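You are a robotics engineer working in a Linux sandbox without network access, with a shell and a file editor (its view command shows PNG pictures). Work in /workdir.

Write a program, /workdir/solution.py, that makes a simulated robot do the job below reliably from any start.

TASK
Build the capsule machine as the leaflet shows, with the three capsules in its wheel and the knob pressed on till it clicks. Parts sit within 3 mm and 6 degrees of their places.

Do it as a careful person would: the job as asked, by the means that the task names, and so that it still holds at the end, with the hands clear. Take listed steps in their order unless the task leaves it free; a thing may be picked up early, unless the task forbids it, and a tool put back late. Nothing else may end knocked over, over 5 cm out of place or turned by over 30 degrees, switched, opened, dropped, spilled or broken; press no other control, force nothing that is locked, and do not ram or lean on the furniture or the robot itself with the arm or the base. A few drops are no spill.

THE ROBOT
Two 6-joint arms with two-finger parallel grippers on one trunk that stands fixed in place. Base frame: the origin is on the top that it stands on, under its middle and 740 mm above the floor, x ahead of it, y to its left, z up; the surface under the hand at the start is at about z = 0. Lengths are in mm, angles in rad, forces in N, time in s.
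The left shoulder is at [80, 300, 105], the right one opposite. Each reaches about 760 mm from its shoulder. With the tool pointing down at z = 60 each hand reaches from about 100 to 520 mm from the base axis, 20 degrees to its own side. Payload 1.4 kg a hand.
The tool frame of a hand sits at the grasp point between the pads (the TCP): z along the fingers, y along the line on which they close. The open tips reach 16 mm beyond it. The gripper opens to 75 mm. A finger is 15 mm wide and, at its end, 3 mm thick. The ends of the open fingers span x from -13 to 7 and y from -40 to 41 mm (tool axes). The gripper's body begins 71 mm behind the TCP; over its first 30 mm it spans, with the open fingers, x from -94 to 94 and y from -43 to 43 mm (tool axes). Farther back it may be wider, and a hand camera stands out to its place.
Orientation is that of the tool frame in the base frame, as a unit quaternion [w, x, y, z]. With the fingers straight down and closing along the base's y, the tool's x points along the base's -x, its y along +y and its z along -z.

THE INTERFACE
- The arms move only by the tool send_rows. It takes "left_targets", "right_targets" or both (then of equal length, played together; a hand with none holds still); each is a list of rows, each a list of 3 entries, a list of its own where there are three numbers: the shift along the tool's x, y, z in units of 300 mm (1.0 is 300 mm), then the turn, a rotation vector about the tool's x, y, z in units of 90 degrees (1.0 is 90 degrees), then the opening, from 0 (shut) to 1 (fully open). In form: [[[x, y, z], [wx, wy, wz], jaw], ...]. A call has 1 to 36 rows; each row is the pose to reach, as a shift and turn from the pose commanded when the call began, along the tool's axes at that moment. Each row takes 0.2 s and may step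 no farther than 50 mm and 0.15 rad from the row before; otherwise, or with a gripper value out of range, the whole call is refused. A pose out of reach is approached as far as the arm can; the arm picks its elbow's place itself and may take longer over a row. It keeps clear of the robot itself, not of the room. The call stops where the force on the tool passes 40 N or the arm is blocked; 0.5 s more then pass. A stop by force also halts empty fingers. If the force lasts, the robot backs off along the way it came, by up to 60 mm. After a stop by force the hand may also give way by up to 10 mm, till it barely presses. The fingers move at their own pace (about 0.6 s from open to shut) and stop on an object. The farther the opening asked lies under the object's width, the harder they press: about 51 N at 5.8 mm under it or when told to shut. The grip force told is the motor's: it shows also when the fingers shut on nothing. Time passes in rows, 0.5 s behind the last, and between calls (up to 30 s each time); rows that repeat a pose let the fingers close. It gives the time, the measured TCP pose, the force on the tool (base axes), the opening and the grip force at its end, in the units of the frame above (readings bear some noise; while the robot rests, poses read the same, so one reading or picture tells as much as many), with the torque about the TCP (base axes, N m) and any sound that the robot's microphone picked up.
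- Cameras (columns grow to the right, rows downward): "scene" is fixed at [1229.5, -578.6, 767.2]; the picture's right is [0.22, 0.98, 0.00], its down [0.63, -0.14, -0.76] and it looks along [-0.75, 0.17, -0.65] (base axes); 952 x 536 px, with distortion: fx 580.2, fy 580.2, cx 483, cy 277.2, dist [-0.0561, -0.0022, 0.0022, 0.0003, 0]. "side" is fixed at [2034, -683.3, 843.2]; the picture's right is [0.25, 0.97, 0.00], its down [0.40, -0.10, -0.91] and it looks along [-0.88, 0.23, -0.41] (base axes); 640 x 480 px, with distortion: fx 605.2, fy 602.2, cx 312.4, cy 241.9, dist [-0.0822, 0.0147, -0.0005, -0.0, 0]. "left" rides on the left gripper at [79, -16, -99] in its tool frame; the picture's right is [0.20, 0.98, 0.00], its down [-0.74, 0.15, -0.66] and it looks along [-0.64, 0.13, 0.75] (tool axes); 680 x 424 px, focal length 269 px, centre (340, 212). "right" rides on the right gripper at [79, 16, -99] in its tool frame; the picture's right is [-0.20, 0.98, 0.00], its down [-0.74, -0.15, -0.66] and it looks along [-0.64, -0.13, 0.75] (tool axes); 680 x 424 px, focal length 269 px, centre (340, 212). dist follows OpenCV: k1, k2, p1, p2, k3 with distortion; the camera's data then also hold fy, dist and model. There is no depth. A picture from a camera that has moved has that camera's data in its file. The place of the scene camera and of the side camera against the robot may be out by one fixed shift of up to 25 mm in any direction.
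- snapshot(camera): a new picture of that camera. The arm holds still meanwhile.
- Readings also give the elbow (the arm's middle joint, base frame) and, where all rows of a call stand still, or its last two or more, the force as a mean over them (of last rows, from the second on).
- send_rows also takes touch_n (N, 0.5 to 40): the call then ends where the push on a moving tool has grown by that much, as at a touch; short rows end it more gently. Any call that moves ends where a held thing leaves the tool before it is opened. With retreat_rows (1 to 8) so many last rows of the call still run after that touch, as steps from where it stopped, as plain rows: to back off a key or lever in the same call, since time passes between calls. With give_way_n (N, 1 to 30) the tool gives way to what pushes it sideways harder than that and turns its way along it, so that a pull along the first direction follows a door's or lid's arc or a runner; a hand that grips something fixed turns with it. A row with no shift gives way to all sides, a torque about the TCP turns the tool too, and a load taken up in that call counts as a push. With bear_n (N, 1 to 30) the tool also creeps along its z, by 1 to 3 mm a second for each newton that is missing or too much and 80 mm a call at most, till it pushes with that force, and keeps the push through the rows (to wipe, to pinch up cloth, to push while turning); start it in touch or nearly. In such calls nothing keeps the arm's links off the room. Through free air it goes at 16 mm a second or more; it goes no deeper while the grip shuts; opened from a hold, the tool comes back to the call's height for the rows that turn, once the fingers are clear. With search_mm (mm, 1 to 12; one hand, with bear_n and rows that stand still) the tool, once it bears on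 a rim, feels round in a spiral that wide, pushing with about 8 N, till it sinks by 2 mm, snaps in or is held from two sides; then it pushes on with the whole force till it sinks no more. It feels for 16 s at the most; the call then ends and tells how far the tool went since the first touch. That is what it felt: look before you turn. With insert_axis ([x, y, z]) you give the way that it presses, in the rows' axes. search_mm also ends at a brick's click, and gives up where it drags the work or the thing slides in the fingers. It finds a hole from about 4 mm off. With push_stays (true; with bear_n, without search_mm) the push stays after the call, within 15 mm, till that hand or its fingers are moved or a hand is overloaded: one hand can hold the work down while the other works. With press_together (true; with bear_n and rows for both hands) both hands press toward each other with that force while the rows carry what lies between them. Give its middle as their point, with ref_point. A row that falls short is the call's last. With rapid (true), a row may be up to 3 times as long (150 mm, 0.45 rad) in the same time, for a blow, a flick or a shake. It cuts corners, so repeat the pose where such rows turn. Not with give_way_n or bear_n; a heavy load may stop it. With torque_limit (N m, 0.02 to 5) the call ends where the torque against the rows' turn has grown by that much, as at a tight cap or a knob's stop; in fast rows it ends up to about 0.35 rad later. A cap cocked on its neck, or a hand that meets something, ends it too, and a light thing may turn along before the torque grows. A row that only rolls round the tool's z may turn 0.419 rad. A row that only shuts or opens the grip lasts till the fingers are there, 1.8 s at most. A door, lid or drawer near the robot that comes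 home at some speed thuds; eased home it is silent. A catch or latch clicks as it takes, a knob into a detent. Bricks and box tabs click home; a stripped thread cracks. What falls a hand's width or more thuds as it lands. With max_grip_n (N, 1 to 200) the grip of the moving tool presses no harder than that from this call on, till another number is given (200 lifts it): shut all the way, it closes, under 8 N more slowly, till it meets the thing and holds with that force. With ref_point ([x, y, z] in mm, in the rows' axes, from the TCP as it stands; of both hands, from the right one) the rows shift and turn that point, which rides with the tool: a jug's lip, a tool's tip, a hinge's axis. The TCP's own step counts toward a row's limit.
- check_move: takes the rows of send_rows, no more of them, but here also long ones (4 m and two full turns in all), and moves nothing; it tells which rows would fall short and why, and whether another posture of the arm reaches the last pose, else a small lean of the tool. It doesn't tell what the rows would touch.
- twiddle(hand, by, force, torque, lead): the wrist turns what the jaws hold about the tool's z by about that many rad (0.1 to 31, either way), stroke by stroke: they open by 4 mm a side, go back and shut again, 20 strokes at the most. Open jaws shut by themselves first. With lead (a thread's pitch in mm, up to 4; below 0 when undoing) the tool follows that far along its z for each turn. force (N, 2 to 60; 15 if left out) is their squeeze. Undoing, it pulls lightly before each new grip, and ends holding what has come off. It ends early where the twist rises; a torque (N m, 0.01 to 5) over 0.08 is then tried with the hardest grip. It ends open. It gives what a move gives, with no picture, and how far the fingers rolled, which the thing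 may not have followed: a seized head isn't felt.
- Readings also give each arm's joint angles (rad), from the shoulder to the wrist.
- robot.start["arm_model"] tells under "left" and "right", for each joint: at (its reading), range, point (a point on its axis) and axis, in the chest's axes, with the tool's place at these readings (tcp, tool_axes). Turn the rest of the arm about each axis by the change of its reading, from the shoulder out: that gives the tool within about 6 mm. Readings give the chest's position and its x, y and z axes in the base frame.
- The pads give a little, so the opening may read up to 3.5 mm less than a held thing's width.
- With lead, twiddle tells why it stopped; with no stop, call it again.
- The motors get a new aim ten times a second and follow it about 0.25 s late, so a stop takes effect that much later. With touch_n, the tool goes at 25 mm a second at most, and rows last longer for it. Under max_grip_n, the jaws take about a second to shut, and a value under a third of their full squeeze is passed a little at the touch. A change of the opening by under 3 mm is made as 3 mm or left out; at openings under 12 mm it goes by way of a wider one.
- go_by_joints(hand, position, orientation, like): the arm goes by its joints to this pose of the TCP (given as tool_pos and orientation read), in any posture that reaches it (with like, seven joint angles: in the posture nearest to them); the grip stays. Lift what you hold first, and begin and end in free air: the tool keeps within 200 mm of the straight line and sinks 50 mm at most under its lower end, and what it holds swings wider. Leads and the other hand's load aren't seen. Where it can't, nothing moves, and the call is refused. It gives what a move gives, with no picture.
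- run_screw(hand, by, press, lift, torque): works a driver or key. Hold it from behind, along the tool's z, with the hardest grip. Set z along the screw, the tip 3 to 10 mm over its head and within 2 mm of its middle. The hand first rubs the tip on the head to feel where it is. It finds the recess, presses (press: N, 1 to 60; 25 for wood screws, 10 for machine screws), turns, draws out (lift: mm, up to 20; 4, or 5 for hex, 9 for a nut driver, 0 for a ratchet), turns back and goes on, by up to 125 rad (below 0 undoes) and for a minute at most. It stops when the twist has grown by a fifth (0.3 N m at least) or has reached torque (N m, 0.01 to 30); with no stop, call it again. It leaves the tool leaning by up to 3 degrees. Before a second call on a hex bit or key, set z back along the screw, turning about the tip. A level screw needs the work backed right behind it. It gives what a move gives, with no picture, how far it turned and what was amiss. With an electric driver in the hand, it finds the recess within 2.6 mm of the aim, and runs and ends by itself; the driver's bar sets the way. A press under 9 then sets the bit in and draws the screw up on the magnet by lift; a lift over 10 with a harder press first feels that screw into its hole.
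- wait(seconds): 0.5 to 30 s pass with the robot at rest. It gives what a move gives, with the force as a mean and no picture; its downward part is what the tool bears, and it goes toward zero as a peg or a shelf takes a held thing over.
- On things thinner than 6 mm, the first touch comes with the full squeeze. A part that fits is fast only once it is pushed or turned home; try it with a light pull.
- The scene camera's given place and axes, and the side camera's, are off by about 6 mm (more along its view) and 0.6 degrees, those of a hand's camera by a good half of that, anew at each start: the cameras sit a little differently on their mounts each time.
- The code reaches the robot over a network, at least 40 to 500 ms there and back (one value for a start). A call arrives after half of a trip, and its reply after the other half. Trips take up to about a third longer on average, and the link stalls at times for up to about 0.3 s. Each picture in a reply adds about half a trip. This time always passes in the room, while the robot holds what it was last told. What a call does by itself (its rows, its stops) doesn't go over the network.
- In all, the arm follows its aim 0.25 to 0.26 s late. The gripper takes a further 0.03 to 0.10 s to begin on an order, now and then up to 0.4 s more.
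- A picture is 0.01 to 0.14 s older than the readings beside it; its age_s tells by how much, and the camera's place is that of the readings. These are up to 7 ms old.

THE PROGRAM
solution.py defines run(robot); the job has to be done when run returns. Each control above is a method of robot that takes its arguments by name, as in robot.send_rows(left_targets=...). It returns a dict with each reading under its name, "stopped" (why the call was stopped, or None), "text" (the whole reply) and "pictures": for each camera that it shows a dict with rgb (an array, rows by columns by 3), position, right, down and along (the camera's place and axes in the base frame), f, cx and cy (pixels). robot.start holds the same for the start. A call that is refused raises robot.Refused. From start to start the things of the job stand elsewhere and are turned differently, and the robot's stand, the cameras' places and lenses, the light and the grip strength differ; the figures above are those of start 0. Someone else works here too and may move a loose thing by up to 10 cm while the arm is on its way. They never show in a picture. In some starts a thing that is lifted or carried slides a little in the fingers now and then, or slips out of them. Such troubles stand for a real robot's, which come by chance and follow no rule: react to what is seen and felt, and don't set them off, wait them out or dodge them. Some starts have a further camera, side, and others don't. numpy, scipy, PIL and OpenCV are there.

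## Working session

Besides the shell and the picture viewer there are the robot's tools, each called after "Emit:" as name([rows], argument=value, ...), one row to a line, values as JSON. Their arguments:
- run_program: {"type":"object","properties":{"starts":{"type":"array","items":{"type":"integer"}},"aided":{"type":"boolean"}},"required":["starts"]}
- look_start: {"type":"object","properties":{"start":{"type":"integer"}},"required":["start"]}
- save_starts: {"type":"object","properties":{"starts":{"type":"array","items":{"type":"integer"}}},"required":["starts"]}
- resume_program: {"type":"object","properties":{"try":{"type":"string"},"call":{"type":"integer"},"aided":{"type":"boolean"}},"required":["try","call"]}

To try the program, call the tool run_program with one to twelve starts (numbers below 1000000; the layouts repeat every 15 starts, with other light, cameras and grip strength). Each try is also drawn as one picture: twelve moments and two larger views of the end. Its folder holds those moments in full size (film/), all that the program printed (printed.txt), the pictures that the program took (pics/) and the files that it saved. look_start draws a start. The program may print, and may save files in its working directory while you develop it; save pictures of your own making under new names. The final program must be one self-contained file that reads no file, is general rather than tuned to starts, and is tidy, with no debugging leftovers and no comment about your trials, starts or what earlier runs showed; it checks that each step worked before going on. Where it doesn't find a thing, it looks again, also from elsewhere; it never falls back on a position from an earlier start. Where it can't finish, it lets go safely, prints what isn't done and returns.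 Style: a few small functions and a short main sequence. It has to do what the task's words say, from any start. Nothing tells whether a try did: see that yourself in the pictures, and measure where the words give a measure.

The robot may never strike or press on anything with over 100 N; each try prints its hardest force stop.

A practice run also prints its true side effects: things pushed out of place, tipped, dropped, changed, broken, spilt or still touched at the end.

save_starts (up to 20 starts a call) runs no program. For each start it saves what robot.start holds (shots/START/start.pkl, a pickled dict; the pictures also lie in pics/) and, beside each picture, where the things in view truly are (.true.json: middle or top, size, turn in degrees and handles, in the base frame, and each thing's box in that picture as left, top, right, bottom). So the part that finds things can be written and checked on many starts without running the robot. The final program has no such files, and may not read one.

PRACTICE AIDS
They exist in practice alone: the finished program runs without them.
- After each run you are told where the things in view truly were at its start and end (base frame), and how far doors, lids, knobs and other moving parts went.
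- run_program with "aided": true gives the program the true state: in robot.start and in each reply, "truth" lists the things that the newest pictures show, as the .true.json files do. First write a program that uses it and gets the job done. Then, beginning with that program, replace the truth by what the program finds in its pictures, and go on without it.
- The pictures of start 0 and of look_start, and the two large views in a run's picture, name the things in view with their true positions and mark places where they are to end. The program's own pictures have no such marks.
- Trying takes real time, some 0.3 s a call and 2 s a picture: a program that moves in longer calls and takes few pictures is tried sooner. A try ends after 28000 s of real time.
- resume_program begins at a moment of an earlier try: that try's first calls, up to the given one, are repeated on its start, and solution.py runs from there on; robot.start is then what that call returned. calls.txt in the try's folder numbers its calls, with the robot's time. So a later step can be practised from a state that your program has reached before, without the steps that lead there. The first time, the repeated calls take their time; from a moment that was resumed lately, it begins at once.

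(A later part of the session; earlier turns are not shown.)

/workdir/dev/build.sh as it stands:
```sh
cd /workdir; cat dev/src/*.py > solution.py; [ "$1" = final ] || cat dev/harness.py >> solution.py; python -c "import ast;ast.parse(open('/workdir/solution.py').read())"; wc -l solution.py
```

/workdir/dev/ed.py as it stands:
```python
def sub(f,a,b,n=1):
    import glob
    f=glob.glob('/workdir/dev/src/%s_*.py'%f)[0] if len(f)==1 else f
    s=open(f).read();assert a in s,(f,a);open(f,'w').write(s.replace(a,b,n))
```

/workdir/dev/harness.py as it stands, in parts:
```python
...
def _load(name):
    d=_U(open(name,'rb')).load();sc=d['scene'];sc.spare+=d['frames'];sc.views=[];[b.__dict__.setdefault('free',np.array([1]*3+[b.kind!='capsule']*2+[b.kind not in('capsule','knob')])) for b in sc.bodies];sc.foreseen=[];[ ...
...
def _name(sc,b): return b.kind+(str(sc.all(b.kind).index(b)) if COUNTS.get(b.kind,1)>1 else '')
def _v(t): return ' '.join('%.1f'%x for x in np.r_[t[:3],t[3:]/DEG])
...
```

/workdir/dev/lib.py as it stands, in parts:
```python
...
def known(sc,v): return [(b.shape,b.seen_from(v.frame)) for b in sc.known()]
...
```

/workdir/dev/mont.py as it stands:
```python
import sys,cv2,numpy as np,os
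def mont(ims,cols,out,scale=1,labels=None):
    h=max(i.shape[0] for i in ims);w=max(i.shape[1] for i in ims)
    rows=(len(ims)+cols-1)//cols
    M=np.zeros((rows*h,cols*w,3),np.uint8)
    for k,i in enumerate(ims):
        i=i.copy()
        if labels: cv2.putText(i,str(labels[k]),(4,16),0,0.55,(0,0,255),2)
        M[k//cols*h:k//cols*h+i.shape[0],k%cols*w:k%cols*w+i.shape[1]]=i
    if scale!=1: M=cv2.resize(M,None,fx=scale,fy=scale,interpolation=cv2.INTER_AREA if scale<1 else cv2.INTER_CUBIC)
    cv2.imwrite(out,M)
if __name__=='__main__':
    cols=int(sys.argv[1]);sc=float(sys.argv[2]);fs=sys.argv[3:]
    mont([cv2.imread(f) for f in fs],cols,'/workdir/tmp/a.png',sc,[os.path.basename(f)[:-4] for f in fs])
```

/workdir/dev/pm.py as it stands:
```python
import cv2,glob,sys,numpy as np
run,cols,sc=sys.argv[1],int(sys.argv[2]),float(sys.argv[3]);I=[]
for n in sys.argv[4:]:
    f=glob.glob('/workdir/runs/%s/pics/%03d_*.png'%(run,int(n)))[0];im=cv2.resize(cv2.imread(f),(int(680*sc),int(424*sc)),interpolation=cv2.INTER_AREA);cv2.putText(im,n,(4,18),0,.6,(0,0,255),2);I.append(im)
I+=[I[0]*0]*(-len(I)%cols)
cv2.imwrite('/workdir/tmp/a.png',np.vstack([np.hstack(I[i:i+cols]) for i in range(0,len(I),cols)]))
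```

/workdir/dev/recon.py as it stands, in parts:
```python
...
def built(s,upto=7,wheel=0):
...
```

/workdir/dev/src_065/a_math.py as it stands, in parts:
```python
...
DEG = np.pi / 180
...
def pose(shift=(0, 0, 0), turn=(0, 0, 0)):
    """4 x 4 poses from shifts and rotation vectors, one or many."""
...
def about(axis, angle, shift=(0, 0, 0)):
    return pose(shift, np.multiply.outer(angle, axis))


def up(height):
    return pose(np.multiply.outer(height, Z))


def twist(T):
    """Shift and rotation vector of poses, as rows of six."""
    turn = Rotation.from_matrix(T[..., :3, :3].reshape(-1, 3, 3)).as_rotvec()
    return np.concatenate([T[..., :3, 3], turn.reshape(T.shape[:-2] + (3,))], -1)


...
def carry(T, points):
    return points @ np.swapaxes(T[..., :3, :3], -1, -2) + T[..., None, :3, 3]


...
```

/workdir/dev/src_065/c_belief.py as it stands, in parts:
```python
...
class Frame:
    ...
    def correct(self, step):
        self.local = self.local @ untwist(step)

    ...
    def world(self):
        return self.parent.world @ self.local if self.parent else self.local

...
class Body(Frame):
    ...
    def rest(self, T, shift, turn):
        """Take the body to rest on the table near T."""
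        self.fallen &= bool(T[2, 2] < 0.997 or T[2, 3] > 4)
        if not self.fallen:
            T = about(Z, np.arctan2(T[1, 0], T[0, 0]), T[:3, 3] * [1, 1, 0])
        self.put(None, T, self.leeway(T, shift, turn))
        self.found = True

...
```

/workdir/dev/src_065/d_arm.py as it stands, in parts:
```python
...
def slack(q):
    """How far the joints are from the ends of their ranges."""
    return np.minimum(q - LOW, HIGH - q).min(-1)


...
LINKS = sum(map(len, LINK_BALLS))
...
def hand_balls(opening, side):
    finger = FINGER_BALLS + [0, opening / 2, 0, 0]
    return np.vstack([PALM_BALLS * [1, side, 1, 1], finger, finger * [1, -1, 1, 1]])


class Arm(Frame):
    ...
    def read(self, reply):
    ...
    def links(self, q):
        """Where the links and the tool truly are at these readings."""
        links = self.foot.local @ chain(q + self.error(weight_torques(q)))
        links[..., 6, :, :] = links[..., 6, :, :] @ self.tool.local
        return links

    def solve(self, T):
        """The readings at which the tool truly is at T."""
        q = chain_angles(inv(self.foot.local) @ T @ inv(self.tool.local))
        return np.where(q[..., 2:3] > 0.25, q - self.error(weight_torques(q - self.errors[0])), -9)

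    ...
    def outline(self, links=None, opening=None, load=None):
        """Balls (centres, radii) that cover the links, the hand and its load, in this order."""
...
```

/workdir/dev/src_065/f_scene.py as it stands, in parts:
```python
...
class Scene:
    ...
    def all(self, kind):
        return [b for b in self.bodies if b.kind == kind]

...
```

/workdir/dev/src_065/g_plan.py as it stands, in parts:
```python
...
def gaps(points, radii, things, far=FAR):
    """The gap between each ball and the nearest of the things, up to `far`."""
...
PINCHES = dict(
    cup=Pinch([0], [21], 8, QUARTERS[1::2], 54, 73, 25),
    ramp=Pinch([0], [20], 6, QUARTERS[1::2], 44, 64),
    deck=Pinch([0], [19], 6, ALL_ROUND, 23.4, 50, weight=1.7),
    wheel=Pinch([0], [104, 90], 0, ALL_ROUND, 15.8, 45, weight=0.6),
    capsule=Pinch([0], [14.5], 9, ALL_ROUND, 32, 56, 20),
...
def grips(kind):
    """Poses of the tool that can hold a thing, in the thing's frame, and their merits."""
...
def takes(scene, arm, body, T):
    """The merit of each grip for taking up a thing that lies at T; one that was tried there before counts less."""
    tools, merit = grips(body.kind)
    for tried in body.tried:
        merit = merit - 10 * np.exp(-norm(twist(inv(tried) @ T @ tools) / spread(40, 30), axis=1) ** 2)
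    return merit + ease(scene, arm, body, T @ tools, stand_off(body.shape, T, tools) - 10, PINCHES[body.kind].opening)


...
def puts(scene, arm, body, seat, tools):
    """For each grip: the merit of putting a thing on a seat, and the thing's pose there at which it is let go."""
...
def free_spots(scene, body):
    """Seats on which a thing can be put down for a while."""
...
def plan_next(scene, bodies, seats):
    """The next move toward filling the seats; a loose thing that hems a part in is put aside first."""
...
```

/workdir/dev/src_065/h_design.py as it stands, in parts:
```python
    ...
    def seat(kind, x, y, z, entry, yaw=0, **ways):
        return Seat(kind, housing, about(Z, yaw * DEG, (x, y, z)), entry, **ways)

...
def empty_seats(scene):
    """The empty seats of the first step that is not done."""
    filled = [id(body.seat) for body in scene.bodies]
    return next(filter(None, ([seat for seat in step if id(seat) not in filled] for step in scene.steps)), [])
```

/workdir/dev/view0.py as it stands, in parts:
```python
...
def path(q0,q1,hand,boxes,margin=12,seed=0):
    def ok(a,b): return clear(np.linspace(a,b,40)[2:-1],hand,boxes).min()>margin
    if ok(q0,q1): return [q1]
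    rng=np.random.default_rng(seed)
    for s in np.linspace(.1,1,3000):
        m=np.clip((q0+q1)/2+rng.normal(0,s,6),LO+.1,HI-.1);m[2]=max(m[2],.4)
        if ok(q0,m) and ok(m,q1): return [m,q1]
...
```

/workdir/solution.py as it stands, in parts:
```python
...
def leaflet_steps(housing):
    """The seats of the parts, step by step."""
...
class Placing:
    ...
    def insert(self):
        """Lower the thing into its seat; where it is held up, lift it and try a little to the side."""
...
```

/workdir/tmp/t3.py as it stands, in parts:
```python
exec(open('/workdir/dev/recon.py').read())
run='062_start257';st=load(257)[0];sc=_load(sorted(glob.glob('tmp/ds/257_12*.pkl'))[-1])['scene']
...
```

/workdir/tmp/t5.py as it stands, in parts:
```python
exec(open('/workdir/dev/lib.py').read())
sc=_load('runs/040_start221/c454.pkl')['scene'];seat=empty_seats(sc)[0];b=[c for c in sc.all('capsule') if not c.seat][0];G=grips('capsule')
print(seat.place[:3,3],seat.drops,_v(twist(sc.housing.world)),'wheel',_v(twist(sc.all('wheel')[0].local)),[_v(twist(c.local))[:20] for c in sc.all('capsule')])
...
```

```bash
cd /workdir && cat > tmp/t6.py <<'E'
exec(open('/workdir/dev/lib.py').read())
sc=_load('runs/040_start221/c454.pkl')['scene'];seat=empty_seats(sc)[0];b=[c for c in sc.all('capsule') if not c.seat][0];G=grips('capsule');w=sc.all('wheel')[0]
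def show(tag,seat=seat):
    s=''
    for a in sc.arms.values():
        m,g=puts(sc,a,b,seat,G[0]);k=(m+G[1]).argmax();T=g[k]@G[0][k];s+=' %5.0f(%2.0f) n%d tilt %.0f head %.0f'%((m+G[1]).max(),g[k][2,3]-80,np.isfinite(m).sum(),np.arccos(-G[0][k][2,2])/DEG,np.arctan2(T[1,2],T[0,2])/DEG)
    print(tag,s)
for a in sc.arms.values():
    m,g=puts(sc,a,b,seat,G[0]);k=(m+G[1]).argmax();T=sc.housing.world@g[k]@G[0][k]
    for h in(0,10,24):
        q=a.solve(up(h)@T);c,r=a.outline(a.links(q),40)
        o={_name(sc,x):gaps(c.astype('f4'),r,[(x.shape,x.world)]) for x in sc.known() if x is not b}
        print(a.hand,h,q,slack(q),{n:(round(float(v.min()),1),int(v.argmin())-LINKS) for n,v in o.items() if v.min()<20})
W=w.local.copy()
for d in((0,0),(0,1),(0,2),(1,0),(2,0),(-1,0),(-2,0),(0,-2)):
    w.local=pose((*d,0))@W;show(d)
w.local=W
for dr in((50,),(60,),(70,)): show(dr,seat._replace(drops=dr))
b.rest(pose((625,-588,0)),1,1);print([takes(sc,a,b,b.world).max() for a in sc.arms.values()])
t=time.time();p=plan_next(sc,[b],[seat]);print(p.merit,p.arm.hand,p.seat.frame is sc.table,time.time()-t)
E
python tmp/t6.py
```

```text
right 0 [ 0.07  0.07  2.05  0.07 -0.66 -0.42] 0.8792132407699433 {'wheel': (11.5, 84)}
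right 10 [ 0.07  0.06  2.03  0.11 -0.66 -0.42] 0.8791571747779527 {'wheel': (11.6, 73)}
right 24 [ 0.07  0.05  1.98  0.17 -0.66 -0.42] 0.8790787471043359 {'wheel': (11.6, 73)}
left 0 [-0.6   1.    1.05 -0.44  1.21  0.06] 0.3225151544368059 {'housing': (16.4, 81), 'wheel': (15.4, 61), 'capsule0': (19.4, 59)}
left 10 [-0.6   0.99  1.03 -0.41  1.21  0.06] 0.32238395997696734 {'wheel': (15.5, 61)}
left 24 [-0.6   0.97  1.   -0.36  1.21  0.06] 0.3222003916066627 {'wheel': (15.5, 61)}
(0, 0)      7(40) n96 tilt 64 head 90     5(40) n120 tilt 88 head -60
(0, 1)      8(40) n96 tilt 64 head 90     5(40) n120 tilt 88 head -60
(0, 2)      9(40) n96 tilt 64 head 90     5(40) n96 tilt 88 head -60
(1, 0)      7(40) n96 tilt 64 head 90     5(30) n120 tilt 72 head -45
(2, 0)      6(40) n144 tilt 64 head 90     6(30) n120 tilt 72 head -45
(-1, 0)      7(40) n120 tilt 64 head 90     5(40) n120 tilt 88 head -60
(-2, 0)      7(40) n48 tilt 64 head 90     5(40) n120 tilt 88 head -60
(0, -2)      5(40) n240 tilt 64 head 90     7(30) n120 tilt 72 head -45
(50,)      6(50) n216 tilt 56 head 90     3(50) n96 tilt 88 head -60
(60,)      8(60) n216 tilt 32 head 90     0(60) n96 tilt 88 head -60
(70,)      5(70) n240 tilt 32 head 90    -3(70) n96 tilt 88 head -60
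[np.float64(24.58547645243782), np.float64(-inf)]
17.198670739187886 right False 4.034010171890259
```

```bash
cd /workdir && python dev/pm.py 065_start281 3 0.75 445 446 450 451 456 470 481 491 501; ls runs/065_start281/pics | grep png | tr '\n' ' '; sed -n '395,450p' runs/065_start281/calls.txt | tr '\n' ';'
```

```text
000_left.png 000_right.png 000_scene.png 000_side.png 006_scene.png 011_right.png 014_right.png 018_right.png 025_left.png 028_left.png 031_left.png 035_scene.png 036_scene.png 043_right.png 052_scene.png 053_scene.png 057_right.png 063_right.png 065_right.png 069_right.png 075_right.png 084_right.png 090_scene.png 093_scene.png 094_right.png 095_left.png 101_right.png 102_left.png 111_right.png 112_left.png 117_right.png 118_scene.png 126_right.png 131_right.png 133_right.png 135_right.png 140_right.png 144_scene.png 147_scene.png 148_right.png 149_left.png 153_right.png 154_left.png 164_right.png 165_left.png 170_right.png 171_scene.png 180_right.png 186_right.png 188_right.png 195_right.png 202_right.png 207_scene.png 210_scene.png 211_right.png 212_left.png 218_right.png 219_left.png 221_right.png 222_left.png 231_right.png 232_left.png 238_right.png 239_scene.png 247_right.png 250_right.png 254_right.png 260_right.png 265_right.png 266_scene.png 268_scene.png 269_right.png 270_scene.png 274_right.png 275_scene.png 284_right.png 285_scene.png 290_scene.png 292_right.png 293_scene.png 302_right.png 303_scene.png 308_right.png 309_scene.png 314_right.png 316_right.png 318_right.png 320_right.png 324_right.png 328_scene.png 331_scene.png 332_right.png 333_left.png 336_right.png 337_left.png 346_right.png 347_left.png 352_right.png 353_scene.png 359_right.png 361_right.png 363_right.png 369_right.png 376_right.png 379_scene.png 382_scene.png 383_right.png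 384_left.png 390_right.png 391_left.png 397_right.png 398_left.png 403_right.png 404_scene.png 411_right.png 413_right.png 415_right.png 418_right.png 422_right.png 424_scene.png 427_scene.png 428_right.png 429_left.png 435_right.png 436_left.png 438_right.png 439_left.png 445_right.png 446_left.png 450_right.png 451_left.png 456_right.png 457_scene.png 466_scene.png 467_scene.png 470_right.png 477_scene.png 478_scene.png 481_right.png 487_scene.png 488_scene.png 491_right.png 497_scene.png 498_scene.png 501_right.png 507_scene.png 508_scene.png 511_right.png 395 600.5 s snapshot;396 600.7 s snapshot;397 601.9 s send_rows;398 602.7 s send_rows;399 603.9 s send_rows;400 604.7 s send_rows;401 605.5 s send_rows;402 605.5 s snapshot;403 605.8 s snapshot;404 606.7 s send_rows;405 606.8 s snapshot;406 607.1 s snapshot;407 608.0 s send_rows;408 608.9 s send_rows;409 609.6 s send_rows;410 610.4 s send_rows;411 611.4 s send_rows;412 611.5 s snapshot;413 611.7 s snapshot;414 612.7 s send_rows;415 613.5 s send_rows;416 614.3 s send_rows;417 614.4 s snapshot;418 614.6 s snapshot;419 615.6 s send_rows;420 616.4 s send_rows;421 617.6 s send_rows;422 618.8 s send_rows;423 618.9 s snapshot;424 619.1 s snapshot;425 638.4 s send_rows;426 641.1 s send_rows;427 643.7 s send_rows;428 648.0 s send_rows;429 652.2 s send_rows;430 656.8 s send_rows;431 661.2 s send_rows;432 661.2 s snapshot;433 661.5 s snapshot;434 666.0 s send_rows;435 670.0 s send_rows;436 670.1 s snapshot;437 688.5 s send_rows;438 689.9 s send_rows;439 694.0 s send_rows;440 697.9 s send_rows;441 699.6 s send_rows;442 699.6 s snapshot;443 699.9 s snapshot;444 703.8 s send_rows;445 707.2 s send_rows;446 707.2 s snapshot;447 725.6 s send_rows;448 727.2 s send_rows;449 731.1 s send_rows;450 734.8 s send_rows;
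```

View /workdir/tmp/a.png

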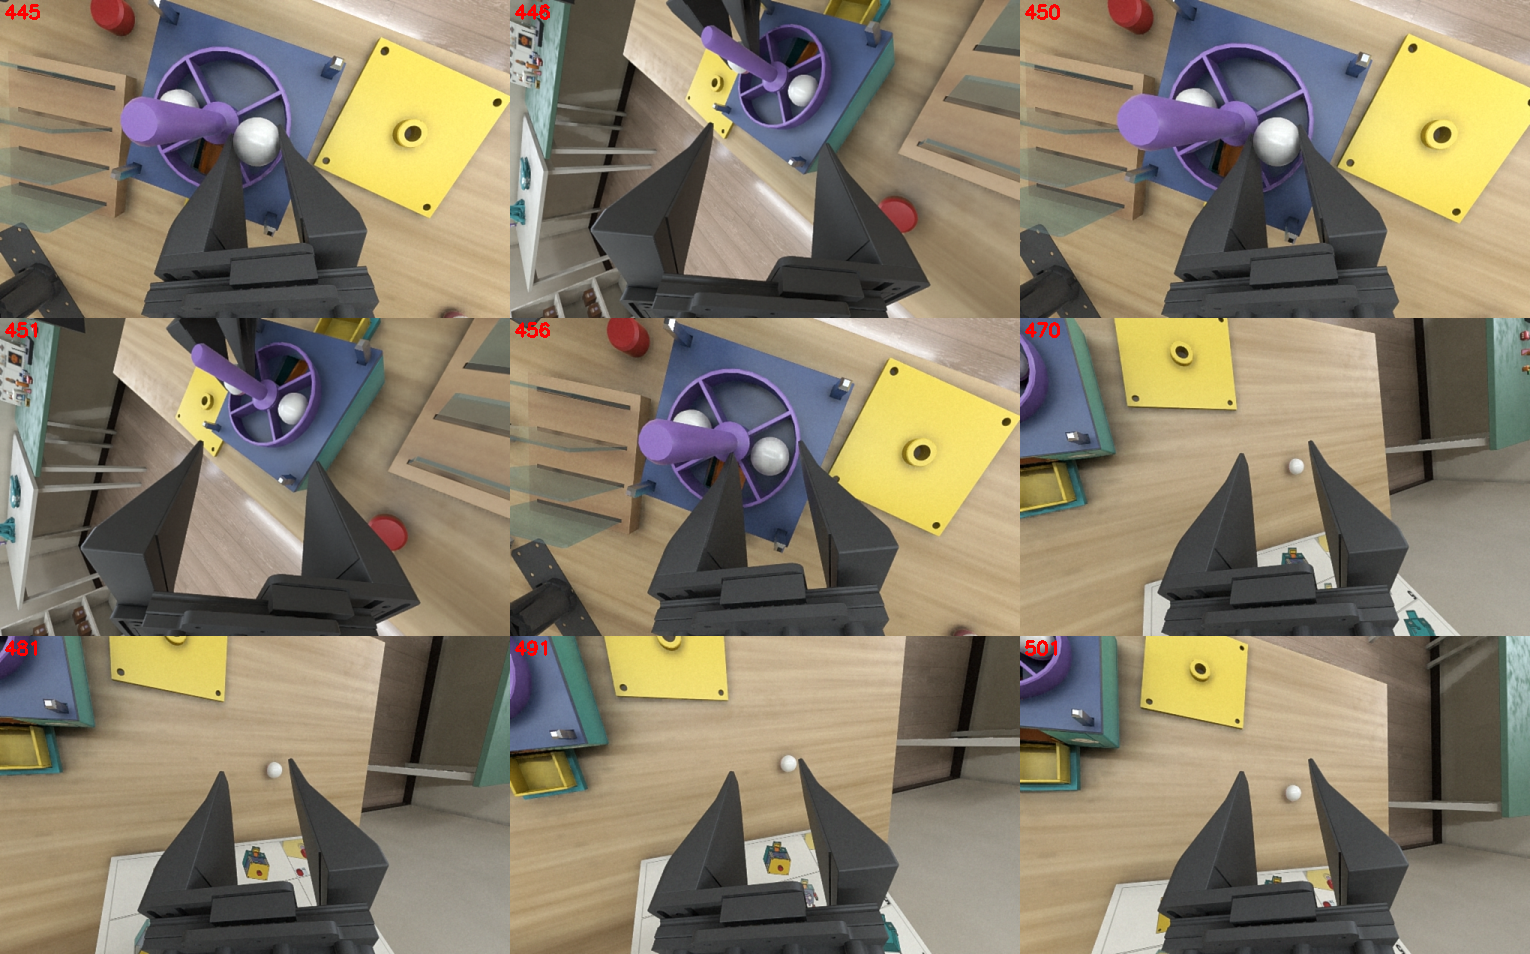

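```bash
cd /workdir && cat > tmp/t7.py <<'E'
exec(open('/workdir/dev/lib.py').read())
sc=_load('runs/040_start221/c454.pkl')['scene'];seat=empty_seats(sc)[0];b=[c for c in sc.all('capsule') if not c.seat][0];G=grips('capsule');w=sc.all('wheel')[0]
b.rest(pose((625,-588,0)),1,1)
spots=free_spots(sc,b)
TK={a:np.max([takes(sc,a,b,s.place) for s in spots],0) for a in sc.arms.values()}
tilt=np.arccos(-G[0][:,2,2])/DEG
for a in TK: print(a.hand,'tilts takeable',np.unique(tilt[np.isfinite(TK[a])].round()),'here',np.unique(tilt[np.isfinite(takes(sc,a,b,b.world))].round()))
def show(tag):
    s=''
    for dr in((20,30,40),(50,),(60,)):
      s+=' |'
      for a in sc.arms.values():
        m,g=puts(sc,a,b,seat._replace(drops=dr),G[0]);k=(m+TK[a]).argmax();T=g[k]@G[0][k];s+=' %4.0f(%2.0f) t%2.0f h%4.0f'%(m[k] if np.isfinite(TK[a][k]) else -np.inf,g[k][2,3]-80,tilt[k],np.arctan2(T[1,2],T[0,2])/DEG)
    print('%-10s'%str(tag),s)
W=w.local.copy()
for d in((0,0),(0,1),(0,2),(1,0),(2,0),(-1,0),(-2,0),(0,-2),(-1,1),(-1,-1)):
    w.local=pose((*d,0))@W;show(d)
E
python tmp/t7.py; grep -h "PLAN capsule" runs/040_start221/log.txt runs/05[578]_start221/log.txt runs/061_start251/log.txt runs/062_start266/log.txt 2>/dev/null
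```

```text
right tilts takeable [ 0.  8. 16. 24. 32. 40. 48. nan] here [48.]
left tilts takeable [ 0.  8. 16. 24. 32. 40. 48. nan] here []
(0, 0)      |   -7(40) t48 h  90 -inf(20) t88 h 180 |    8(50) t48 h  90 -inf(50) t88 h 180 |    9(60) t32 h  90 -inf(60) t88 h 180
(0, 1)      |   -5(40) t48 h  90 -inf(20) t88 h 180 |    8(50) t48 h  90 -inf(50) t88 h 180 |    9(60) t32 h  90 -inf(60) t88 h 180
(0, 2)      |   -3(40) t48 h  90 -inf(20) t88 h 180 |    9(50) t48 h  90 -inf(50) t88 h 180 |    9(60) t32 h  90 -inf(60) t88 h 180
(1, 0)      | -inf(20) t88 h 180 -inf(20) t88 h 180 |    7(50) t48 h  90 -inf(50) t88 h 180 |    7(60) t32 h  90 -inf(60) t88 h 180
(2, 0)      | -inf(20) t88 h 180 -inf(20) t88 h 180 |    7(50) t48 h  90 -inf(50) t88 h 180 |    6(60) t32 h  90 -inf(60) t88 h 180
(-1, 0)     |   -7(40) t40 h  90 -inf(20) t88 h 180 |    8(50) t48 h  90 -inf(50) t88 h 180 |    9(60) t32 h  90 -inf(60) t88 h 180
(-2, 0)     | -inf(20) t88 h 180 -inf(20) t88 h 180 |    7(50) t48 h  90 -inf(50) t88 h 180 |    8(60) t32 h  90 -inf(60) t88 h 180
(0, -2)     |   -5(30) t40 h  -0 -inf(20) t88 h 180 |    6(50) t48 h  90 -inf(50) t88 h 180 |    9(60) t32 h  90 -inf(60) t88 h 180
(-1, 1)     |   -5(40) t48 h  90 -inf(20) t88 h 180 |    8(50) t48 h  90 -inf(50) t88 h 180 |    9(60) t32 h  90 -inf(60) t88 h 180
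(-1, -1)    |   -7(30) t48 h  -0 -inf(20) t88 h 180 |    7(50) t48 h  90 -inf(50) t88 h 180 |    9(60) t32 h  90 -inf(60) t88 h 180
[ 63 c206 t 298 cpu 26] RAKEPLAN capsule2 r 769 merit 71 tilt 88 z 104 from [ 796. -398.] to [ 462. -440.] r 452
[ 69 c237 t 342 cpu 27] RAKEPLAN capsule2 r 770 merit 83 tilt 90 z 105 from [ 796. -398.] to [ 462. -440.] r 453
[106 c358 t 474 cpu 36] PLAN capsule0 right merit 44 tilt 32 grip [-5.  0. 22.] to housing -34.0 0.0 110.0 0.0 0.0 15.0
[121 c409 t 542 cpu 43] PLAN capsule2 right merit 18 tilt 24 grip [-1. -4. 23.] to housing 34.0 0.0 100.0 0.0 0.0 45.0
[136 c455 t 608 cpu 49] PLAN capsule1 right merit 17 tilt 48 grip [-6. -2. 21.] to housing 0.0 34.0 120.0 0.0 0.0 75.0/workdir/tmp/t7.py:6: RuntimeWarning: invalid value encountered in arccos
  tilt=np.arccos(-G[0][:,2,2])/DEG
```

```bash
cd /workdir && cat > tmp/t8.py <<'E'
exec(open('/workdir/dev/lib.py').read())
for s in map(int,sys.argv[1:]):
    out=[]
    for upto in range(9):
        st,sc=built(s,upto);step=sc.steps[upto];kind=step[0].kind;b=sc.all(kind)[0];G=grips(kind)
        hand=hand_balls(PINCHES[kind].opening,1)
        low=(carry(G[0],hand[:,:3])[...,2]-hand[:,3]).min(1)>(-8 if kind!='pane' else -18)
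        def best(seat): return max((puts(sc,a,b,seat,G[0][low])[0]+G[1][low]).max() for a in sc.arms.values())
        out.append(kind[:4]+' '+','.join('%.0f'%best(seat) for seat in step))
        if kind=='capsule': out.append('+'+','.join('%.0f'%best(step[0]._replace(drops=(d,))) for d in (44,47,50)))
    print(s,_v(twist(sc.housing.world)).replace(' 0.0',''),' '.join(out),flush=True)
E
(timeout 200 python tmp/t8.py 0 1 2 33 4 5 6 7 256 121 > tmp/o1.txt 2>&1 &) ; timeout 200 python tmp/t8.py 8 9 10 11 12 13 14 281 266 131; sleep 3; cat tmp/o1.txt
```

```text
Traceback (most recent call last):
  File "/workdir/tmp/t8.py", line 5, in <module>
    st,sc=built(s,upto);step=sc.steps[upto];kind=step[0].kind;b=sc.all(kind)[0];G=grips(kind)
          ^^^^^
NameError: name 'built' is not defined. Did you mean: 'build'?
Traceback (most recent call last):
  File "/workdir/tmp/t8.py", line 5, in <module>
    st,sc=built(s,upto);step=sc.steps[upto];kind=step[0].kind;b=sc.all(kind)[0];G=grips(kind)
          ^^^^^
NameError: name 'built' is not defined. Did you mean: 'build'?
```

```bash
cd /workdir && sed -i '1s/lib.py/recon.py/' tmp/t8.py && (timeout 200 python tmp/t8.py 0 1 2 33 4 5 6 7 256 121 > tmp/o1.txt 2>&1 &) ; timeout 200 python tmp/t8.py 8 9 10 11 12 13 14 281 266 131; sleep 3; cat tmp/o1.txt
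```

```text
8 281.0 -203.3 130.0 cup 19 ramp 7 deck 27 whee 26 caps 18,4,16 +15,14,13 post 26,26,21,25 pane 17,26,1,24 lid 23 knob 22
9 286.1 -311.5 133.0 cup 19 ramp 7 deck 27 whee 26 caps 18,6,18 +14,13,13 post 26,26,12,26 pane 20,19,21,19 lid 23 knob 22
10 359.2 -287.6 136.0 cup 19 ramp 7 deck 27 whee 26 caps 18,4,18 +15,13,13 post 25,26,24,26 pane 21,24,24,21 lid 23 knob 22
11 459.8 -204.4 -44.0 cup 13 ramp 22 deck 27 whee 26 caps 4,18,4 +5,6,7 post 26,25,20,25 pane 21,21,14,25 lid 23 knob 22
12 299.7 -326.9 129.0 cup 19 ramp 7 deck 27 whee 26 caps 18,6,18 +14,13,13 post 25,26,15,26 pane 20,21,21,20 lid 23 knob 22
13 394.4 -251.2 125.0 cup 17 ramp 7 deck 27 whee 26 caps 18,9,17 +15,14,13 post 25,26,26,26 pane 12,26,18,24 lid 23 knob 22
14 358.2 -293.9 146.0 cup 19 ramp 7 deck 27 whee 26 caps 17,5,18 +14,13,12 post 25,26,25,26 pane 24,21,25,19 lid 23 knob 22
281 459.8 -204.4 -44.0 cup 13 ramp 22 deck 27 whee 26 caps 4,18,4 +5,6,7 post 26,25,20,25 pane 21,21,14,25 lid 23 knob 22
266 459.8 -204.4 -44.0 cup 13 ramp 22 deck 27 whee 26 caps 4,18,4 +5,6,7 post 26,25,20,25 pane 21,21,14,25 lid 23 knob 22
0 363.4 -286.5 128.0 cup 17 ramp 7 deck 27 whee 26 caps 18,6,17 +15,14,13 post 25,26,25,26 pane 19,25,21,24 lid 23 knob 22
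1 376.3 -288.9 -48.0 cup 15 ramp 22 deck 27 whee 26 caps 4,18,4 +7,9,11 post 25,26,25,26 pane 24,21,20,25 lid 23 knob 22
2 364.1 -275.5 133.0 cup 18 ramp 7 deck 27 whee 26 caps 18,4,18 +15,14,13 post 25,26,25,26 pane 20,25,21,23 lid 23 knob 22
33 369.4 -268.7 131.0 cup 17 ramp 7 deck 27 whee 26 caps 18,6,18 +15,14,13 post 25,26,26,26 pane 19,25,21,24 lid 23 knob 22
4 384.2 -282.6 136.0 cup 17 ramp 7 deck 27 whee 26 caps 18,4,18 +15,14,13 post 25,26,25,26 pane 21,24,24,21 lid 23 knob 22
5 386.7 -262.9 129.0 cup 17 ramp 7 deck 27 whee 26 caps 18,8,17 +15,14,13 post 25,26,26,26 pane 17,25,21,24 lid 23 knob 22
6 388.7 -253.0 140.0 cup 17 ramp 7 deck 27 whee 26 caps 18,4,18 +15,14,13 post 25,26,25,26 pane 21,24,24,21 lid 23 knob 22
7 364.1 -270.3 141.0 cup 19 ramp 7 deck 27 whee 26 caps 18,4,18 +14,13,13 post 25,26,24,26 pane 21,24,24,21 lid 23 knob 22
Traceback (most recent call last):
  File "/workdir/tmp/t8.py", line 5, in <module>
    st,sc=built(s,upto);step=sc.steps[upto];kind=step[0].kind;b=sc.all(kind)[0];G=grips(kind)
          ~~~~~^^^^^^^^
  File "<string>", line 5, in built
  File "<string>", line 24, in load
FileNotFoundError: [Errno 2] No such file or directory: '/workdir/shots/131/start.pkl'
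```

```bash
cd /workdir && cat > tmp/t9.py <<'E'
exec(open('/workdir/dev/recon.py').read())
rng=np.random.default_rng(2)
for s in map(int,sys.argv[1:]):
    out=[]
    for upto in (0,1,4,5,6):
        st,sc=built(s,upto);step=sc.steps[upto];kind=step[0].kind;b=sc.all(kind)[0];G=grips(kind);R=sc.arms['right']
        if kind=='pane': low=np.max([takes(sc,a,p,p.world) for a in sc.arms.values() for p in sc.all('pane')],0)>-99
        else: low=np.max([takes(sc,R,b,about(Z,y,(x,-520,0))) for x in (380,480) for y in np.arange(8)*np.pi/4],0)>-99
        H=sc.housing.local.copy();w=sc.all('wheel')[0];W=w.local.copy();M=[]
        seats=list(step)+([x._replace(drops=(20,30,40,50)) for x in step] if kind=='capsule' else [])
        for k in range(7):
            sc.housing.local=pose((*rng.normal(0,5,2),0))@H@about(Z,rng.normal(0,1)*DEG);w.local=pose((*rng.normal(0,1,2),0))@W
            for a in sc.arms.values(): a.errors[0]=rng.normal(0,1.5*DEG,6);a.correct(np.zeros(18))
            M.append([max((puts(sc,a,b,seat,G[0][low])[0]+G[1][low]).max() for a in sc.arms.values()) if k==0 or M[0][i]<16 else 99 for i,seat in enumerate(seats)])
        out.append(kind[:4]+' '+','.join('%.0f'%v if v>-99 else 'X%d'%n for v,n in zip(np.min(M,0),(np.array(M)<-99).sum(0))))
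    print(s,' '.join(out),flush=True)
E
(timeout 280 python tmp/t9.py 0 1 2 33 4 5 6 7 > tmp/o1.txt 2>&1 &) ; timeout 280 python tmp/t9.py 8 9 10 11 12 13 14; sleep 12; cat tmp/o1.txt
```

```text
8 cup 18 ramp 7 caps 19,1,16,19,2,16 post 26,26,23,25 pane 17,26,-2,25
9 cup 18 ramp 7 caps 17,5,18,17,10,18 post 26,26,17,26 pane 17,17,18,18
10 cup 18 ramp 7 caps 18,1,18,18,9,18 post 25,26,25,26 pane 21,24,24,21
11 cup 13 ramp 22 caps -19,18,-1,5,18,4 post 26,25,19,25 pane 21,21,12,25
12 cup 18 ramp 7 caps 18,4,18,18,9,18 post 26,26,17,26 pane 20,20,21,19
13 cup 17 ramp 7 caps 18,4,17,18,5,17 post 25,26,26,26 pane 8,26,16,24
14 cup 18 ramp 7 caps 17,3,18,17,10,18 post 25,26,25,26 pane 24,21,25,20
0 cup 17 ramp 7 caps 18,3,17,18,5,17 post 26,26,26,26 pane 20,25,21,24
1 cup 14 ramp 22 caps 2,18,-1,10,18,9 post 26,26,25,26 pane 21,21,19,25
2 cup 18 ramp 7 caps 18,-1,18,18,6,18 post 25,26,25,26 pane 21,25,23,23
33 cup 18 ramp 7 caps 18,2,18,18,5,18 post 25,26,26,26 pane 19,25,21,24
4 cup 17 ramp 7 caps 18,-2,18,18,9,18 post 25,26,25,26 pane 21,24,24,21
5 cup 17 ramp 7 caps 18,4,18,18,7,18 post 25,26,26,26 pane 15,25,20,24
6 cup 17 ramp 7 caps 18,-2,18,18,8,18 post 25,26,25,26 pane 21,25,24,21
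7 cup 18 ramp 7 caps 18,1,18,18,10,18 post 25,26,24,26 pane 21,24,24,21
```

```bash
cd /workdir && python - <<'E'
import sys;sys.path.insert(0,'dev')
from ed import sub
sub('h',"drops=(20, 30, 40))","drops=(20, 30, 40, 50))")
sub('g',"merit = (merit - 0.25 * drops).reshape(len(tools), -1)","merit = (merit - 0.25 * drops - 0.7 * np.maximum(drops - 40, 0)).reshape(len(tools), -1)")
E
bash dev/build.sh final; diff solution.py dev/solution_065.py; cat > tmp/t10.py <<'E'
exec(open('/workdir/dev/lib.py').read())
sc=_load('runs/040_start221/c454.pkl')['scene'];b=[c for c in sc.all('capsule') if not c.seat][0];w=sc.all('wheel')[0]
b.rest(pose((625,-588,0)),1,1);w.local=pose((1.5,0,0))@w.local
for seat in (leaflet_steps(sc.housing)[4][0],empty_seats(sc)[0]):
    try: p=plan_next(sc,[b],[seat]);print(seat.drops,p.merit,p.arm.hand,p.goal[:3,3])
    except Trouble as t: print(seat.drops,t)
E
python tmp/t10.py
```

```text
2223 solution.py
1364c1364
<     merit = (merit - 0.25 * drops - 0.7 * np.maximum(drops - 40, 0)).reshape(len(tools), -1)
---
>     merit = (merit - 0.25 * drops).reshape(len(tools), -1)
1566c1566
<             [seat('capsule', x * POCKET, y * POCKET, DECK_TOP, 21, home=7, drops=(20, 30, 40, 50))
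---
>             [seat('capsule', x * POCKET, y * POCKET, DECK_TOP, 21, home=7, drops=(20, 30, 40))
(20, 30, 40, 50) 24.747379055248953 right [  0.  34. 130.]
(20, 30, 40) no grip brings the capsule to its place
```

Emit:
run_program(starts=[296,311])

```text
start 296: the program ran to its end; ended at 2417 s after 2076 calls; force stops 0; side effects: none; picture: runs/067_start296/film.png
truly, at the start (base frame, mm): machine housing middle [439.0, -226.0, 54.0], turned -44.0 degrees; capsule ramp middle [279.0, -384.0, 20.0], turned 3.0 degrees; catch cup middle [265.0, 90.0, 14.0], turned -14.0 degrees; deck plate middle [506.0, -433.0, 14.0], turned 141.0 degrees; dosing wheel middle [729.0, -448.0, 59.0], turned 39.0 degrees; prize capsule middle [816.0, -386.0, 15.0], turned 8.0 degrees; prize capsule middle [617.0, -561.0, 15.0], turned 172.0 degrees; prize capsule middle [529.0, -591.0, 15.0], turned -89.0 degrees; grooved post middle [147.0, -46.0, 47.0], turned 125.0 degrees; window pane middle [294.0, -70.0, 52.0], turned 144.0 degrees; grooved post middle [194.0, 109.0, 47.0], turned 140.0 degrees; window pane middle [265.0, -111.0, 52.0], turned 144.0 degrees; grooved post middle [33.0, -183.0, 47.0], turned 120.0 degrees; window pane middle [235.0, -151.0, 52.0], turned 144.0 degrees; grooved post middle [137.0, 13.0, 47.0], turned 172.0 degrees; window pane middle [206.0, -192.0, 52.0], turned 144.0 degrees
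truly, at the end (base frame, mm): machine housing middle [439.0, -226.0, 54.0], turned -44.0 degrees; capsule ramp middle [429.0, -236.0, 30.0], turned -44.0 degrees; catch cup middle [386.0, -282.0, 20.0], turned -44.0 degrees; deck plate middle [461.0, -205.0, 86.0], turned -44.0 degrees; dosing wheel middle [461.0, -205.0, 139.0], turned 47.0 degrees; prize capsule middle [485.0, -227.0, 95.0], turned -44.0 degrees; prize capsule middle [483.0, -180.0, 95.0], turned -113.0 degrees; prize capsule middle [430.0, -188.0, 95.0], turned -148.0 degrees; grooved post middle [556.0, -202.0, 127.0], turned 136.0 degrees; window pane middle [507.0, -156.0, 122.0], turned 136.0 degrees; grooved post middle [462.0, -300.0, 127.0], turned 46.0 degrees; window pane middle [510.0, -251.0, 122.0], turned -134.0 degrees; grooved post middle [363.0, -207.0, 127.0], turned -134.0 degrees; window pane middle [411.0, -157.0, 122.0], turned -134.0 degrees; grooved post middle [457.0, -108.0, 127.0], turned 138.0 degrees; window pane middle [413.0, -254.0, 122.0], turned 137.0 degrees
Trying again: the right hand has lost its load
Trying again: the knob does not go in
Trying again: the knob does not go in
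Trying again: the knob does not go in
Trying again: the knob does not go in
Stopped: the knob does not go in
Not in place: knob

start 311: the program ran to its end; ended at 1831 s after 1199 calls; force stops 0; side effects: none; picture: runs/067_start311/film.png
truly, at the start (base frame, mm): machine housing middle [439.0, -226.0, 54.0], turned -44.0 degrees; capsule ramp middle [279.0, -384.0, 20.0], turned 3.0 degrees; catch cup middle [265.0, 90.0, 14.0], turned -14.0 degrees; deck plate middle [506.0, -433.0, 14.0], turned 141.0 degrees; dosing wheel middle [729.0, -448.0, 59.0], turned 39.0 degrees; prize capsule middle [816.0, -386.0, 15.0], turned 8.0 degrees; prize capsule middle [617.0, -561.0, 15.0], turned 172.0 degrees; prize capsule middle [529.0, -591.0, 15.0], turned -89.0 degrees; grooved post middle [147.0, -46.0, 47.0], turned 125.0 degrees; window pane middle [294.0, -70.0, 52.0], turned 144.0 degrees; grooved post middle [194.0, 109.0, 47.0], turned 140.0 degrees; window pane middle [265.0, -111.0, 52.0], turned 144.0 degrees; grooved post middle [33.0, -183.0, 47.0], turned 120.0 degrees; window pane middle [235.0, -151.0, 52.0], turned 144.0 degrees; grooved post middle [137.0, 13.0, 47.0], turned 172.0 degrees; window pane middle [206.0, -192.0, 52.0], turned 144.0 degrees
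truly, at the end (base frame, mm): machine housing middle [439.0, -226.0, 54.0], turned -44.0 degrees; capsule ramp middle [429.0, -237.0, 30.0], turned -44.0 degrees; catch cup middle [386.0, -282.0, 20.0], turned -43.0 degrees; deck plate middle [460.0, -205.0, 86.0], turned -44.0 degrees; dosing wheel middle [460.0, -205.0, 139.0], turned 47.0 degrees; prize capsule middle [437.0, -180.0, 95.0], turned -36.0 degrees; prize capsule middle [485.0, -226.0, 95.0], turned 148.0 degrees; prize capsule middle [484.0, -179.0, 95.0], turned -18.0 degrees; grooved post middle [556.0, -202.0, 127.0], turned 136.0 degrees; window pane middle [507.0, -156.0, 122.0], turned 136.0 degrees; grooved post middle [363.0, -207.0, 127.0], turned 137.0 degrees; window pane middle [509.0, -251.0, 122.0], turned -134.0 degrees; grooved post middle [457.0, -109.0, 127.0], turned -133.0 degrees; window pane middle [411.0, -157.0, 122.0], turned -134.0 degrees; grooved post middle [462.0, -301.0, 127.0], turned 138.0 degrees; window pane middle [412.0, -254.0, 122.0], turned 136.0 degrees
The capsule machine is built.
```

```bash
cd /workdir; ls -l --time-style=full-iso runs/067_start*/printed.txt runs/067_start*/solution.py runs/065_start*/printed.txt | awk '{print $7,$9}'; ls runs/067_start296/pics | grep png | sort -n | awk -F_ '$1>1050' | head -150 | sed 's/.png//;s/_right/r/;s/_left/l/;s/_scene/s/' | tr '\n' ' '
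```

```text
11:35:53.916003262 runs/065_start267/printed.txt
11:46:09.970865549 runs/065_start268/printed.txt
11:38:22.294845823 runs/065_start269/printed.txt
11:40:49.026852012 runs/065_start270/printed.txt
11:41:19.154853282 runs/065_start271/printed.txt
11:42:28.242856196 runs/065_start272/printed.txt
11:40:09.170850331 runs/065_start274/printed.txt
11:39:10.218847844 runs/065_start275/printed.txt
11:31:16.986827884 runs/065_start278/printed.txt
11:36:17.258840549 runs/065_start279/printed.txt
11:14:53.782786414 runs/065_start281/printed.txt
13:13:49.231087375 runs/067_start296/printed.txt
11:58:39.202839140 runs/067_start296/solution.py
12:41:14.335004921 runs/067_start311/printed.txt
11:58:40.744285233 runs/067_start311/solution.py
1053r 1054l 1059r 1060s 1067r 1069r 1071r 1077r 1081r 1085s 1088s 1089r 1090l 1101r 1102l 1105r 1106l 1120r 1121l 1126r 1127s 1135r 1137r 1139r 1142r 1149r 1152s 1156s 1157r 1158l 1166r 1167l 1184r 1185l 1190r 1191s 1199r 1204r 1209r 1214r 1219r 1222s 1225s 1226r 1227l 1238r 1239l 1249r 1250l 1252r 1253l 1259r 1260l 1270r 1271l 1276r 1277s 1284r 1288r 1291r 1297r 1303r 1311s 1312s 1316r 1322r 1326r 1330r 1335r 1339r 1341s 1344s 1345r 1346l 1352r 1353l 1360r 1361l 1363r 1364l 1367r 1368l 1370r 1371l 1379r 1380l 1382r 1383l 1394r 1395l 1397r 1398l 1402r 1403l 1407r 1408l 1414r 1415l 1417r 1418l 1423r 1424l 1430r 1431l 1441r 1442l 1445r 1446l 1449r 1450l 1452r 1453l 1463r 1464l 1466r 1467l 1473r 1474l 1478r 1479l 1490r 1491l 1497s 1499s 1502s 1503r 1504l 1510r 1511l 1517r 1518l 1528r 1529l 1531r 1532l 1536r 1537l 1544r 1545l 1547r 1548l 1553r 1554l 1562r 1563l 1565r 1566l 1572r 1573l 1584r 
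```

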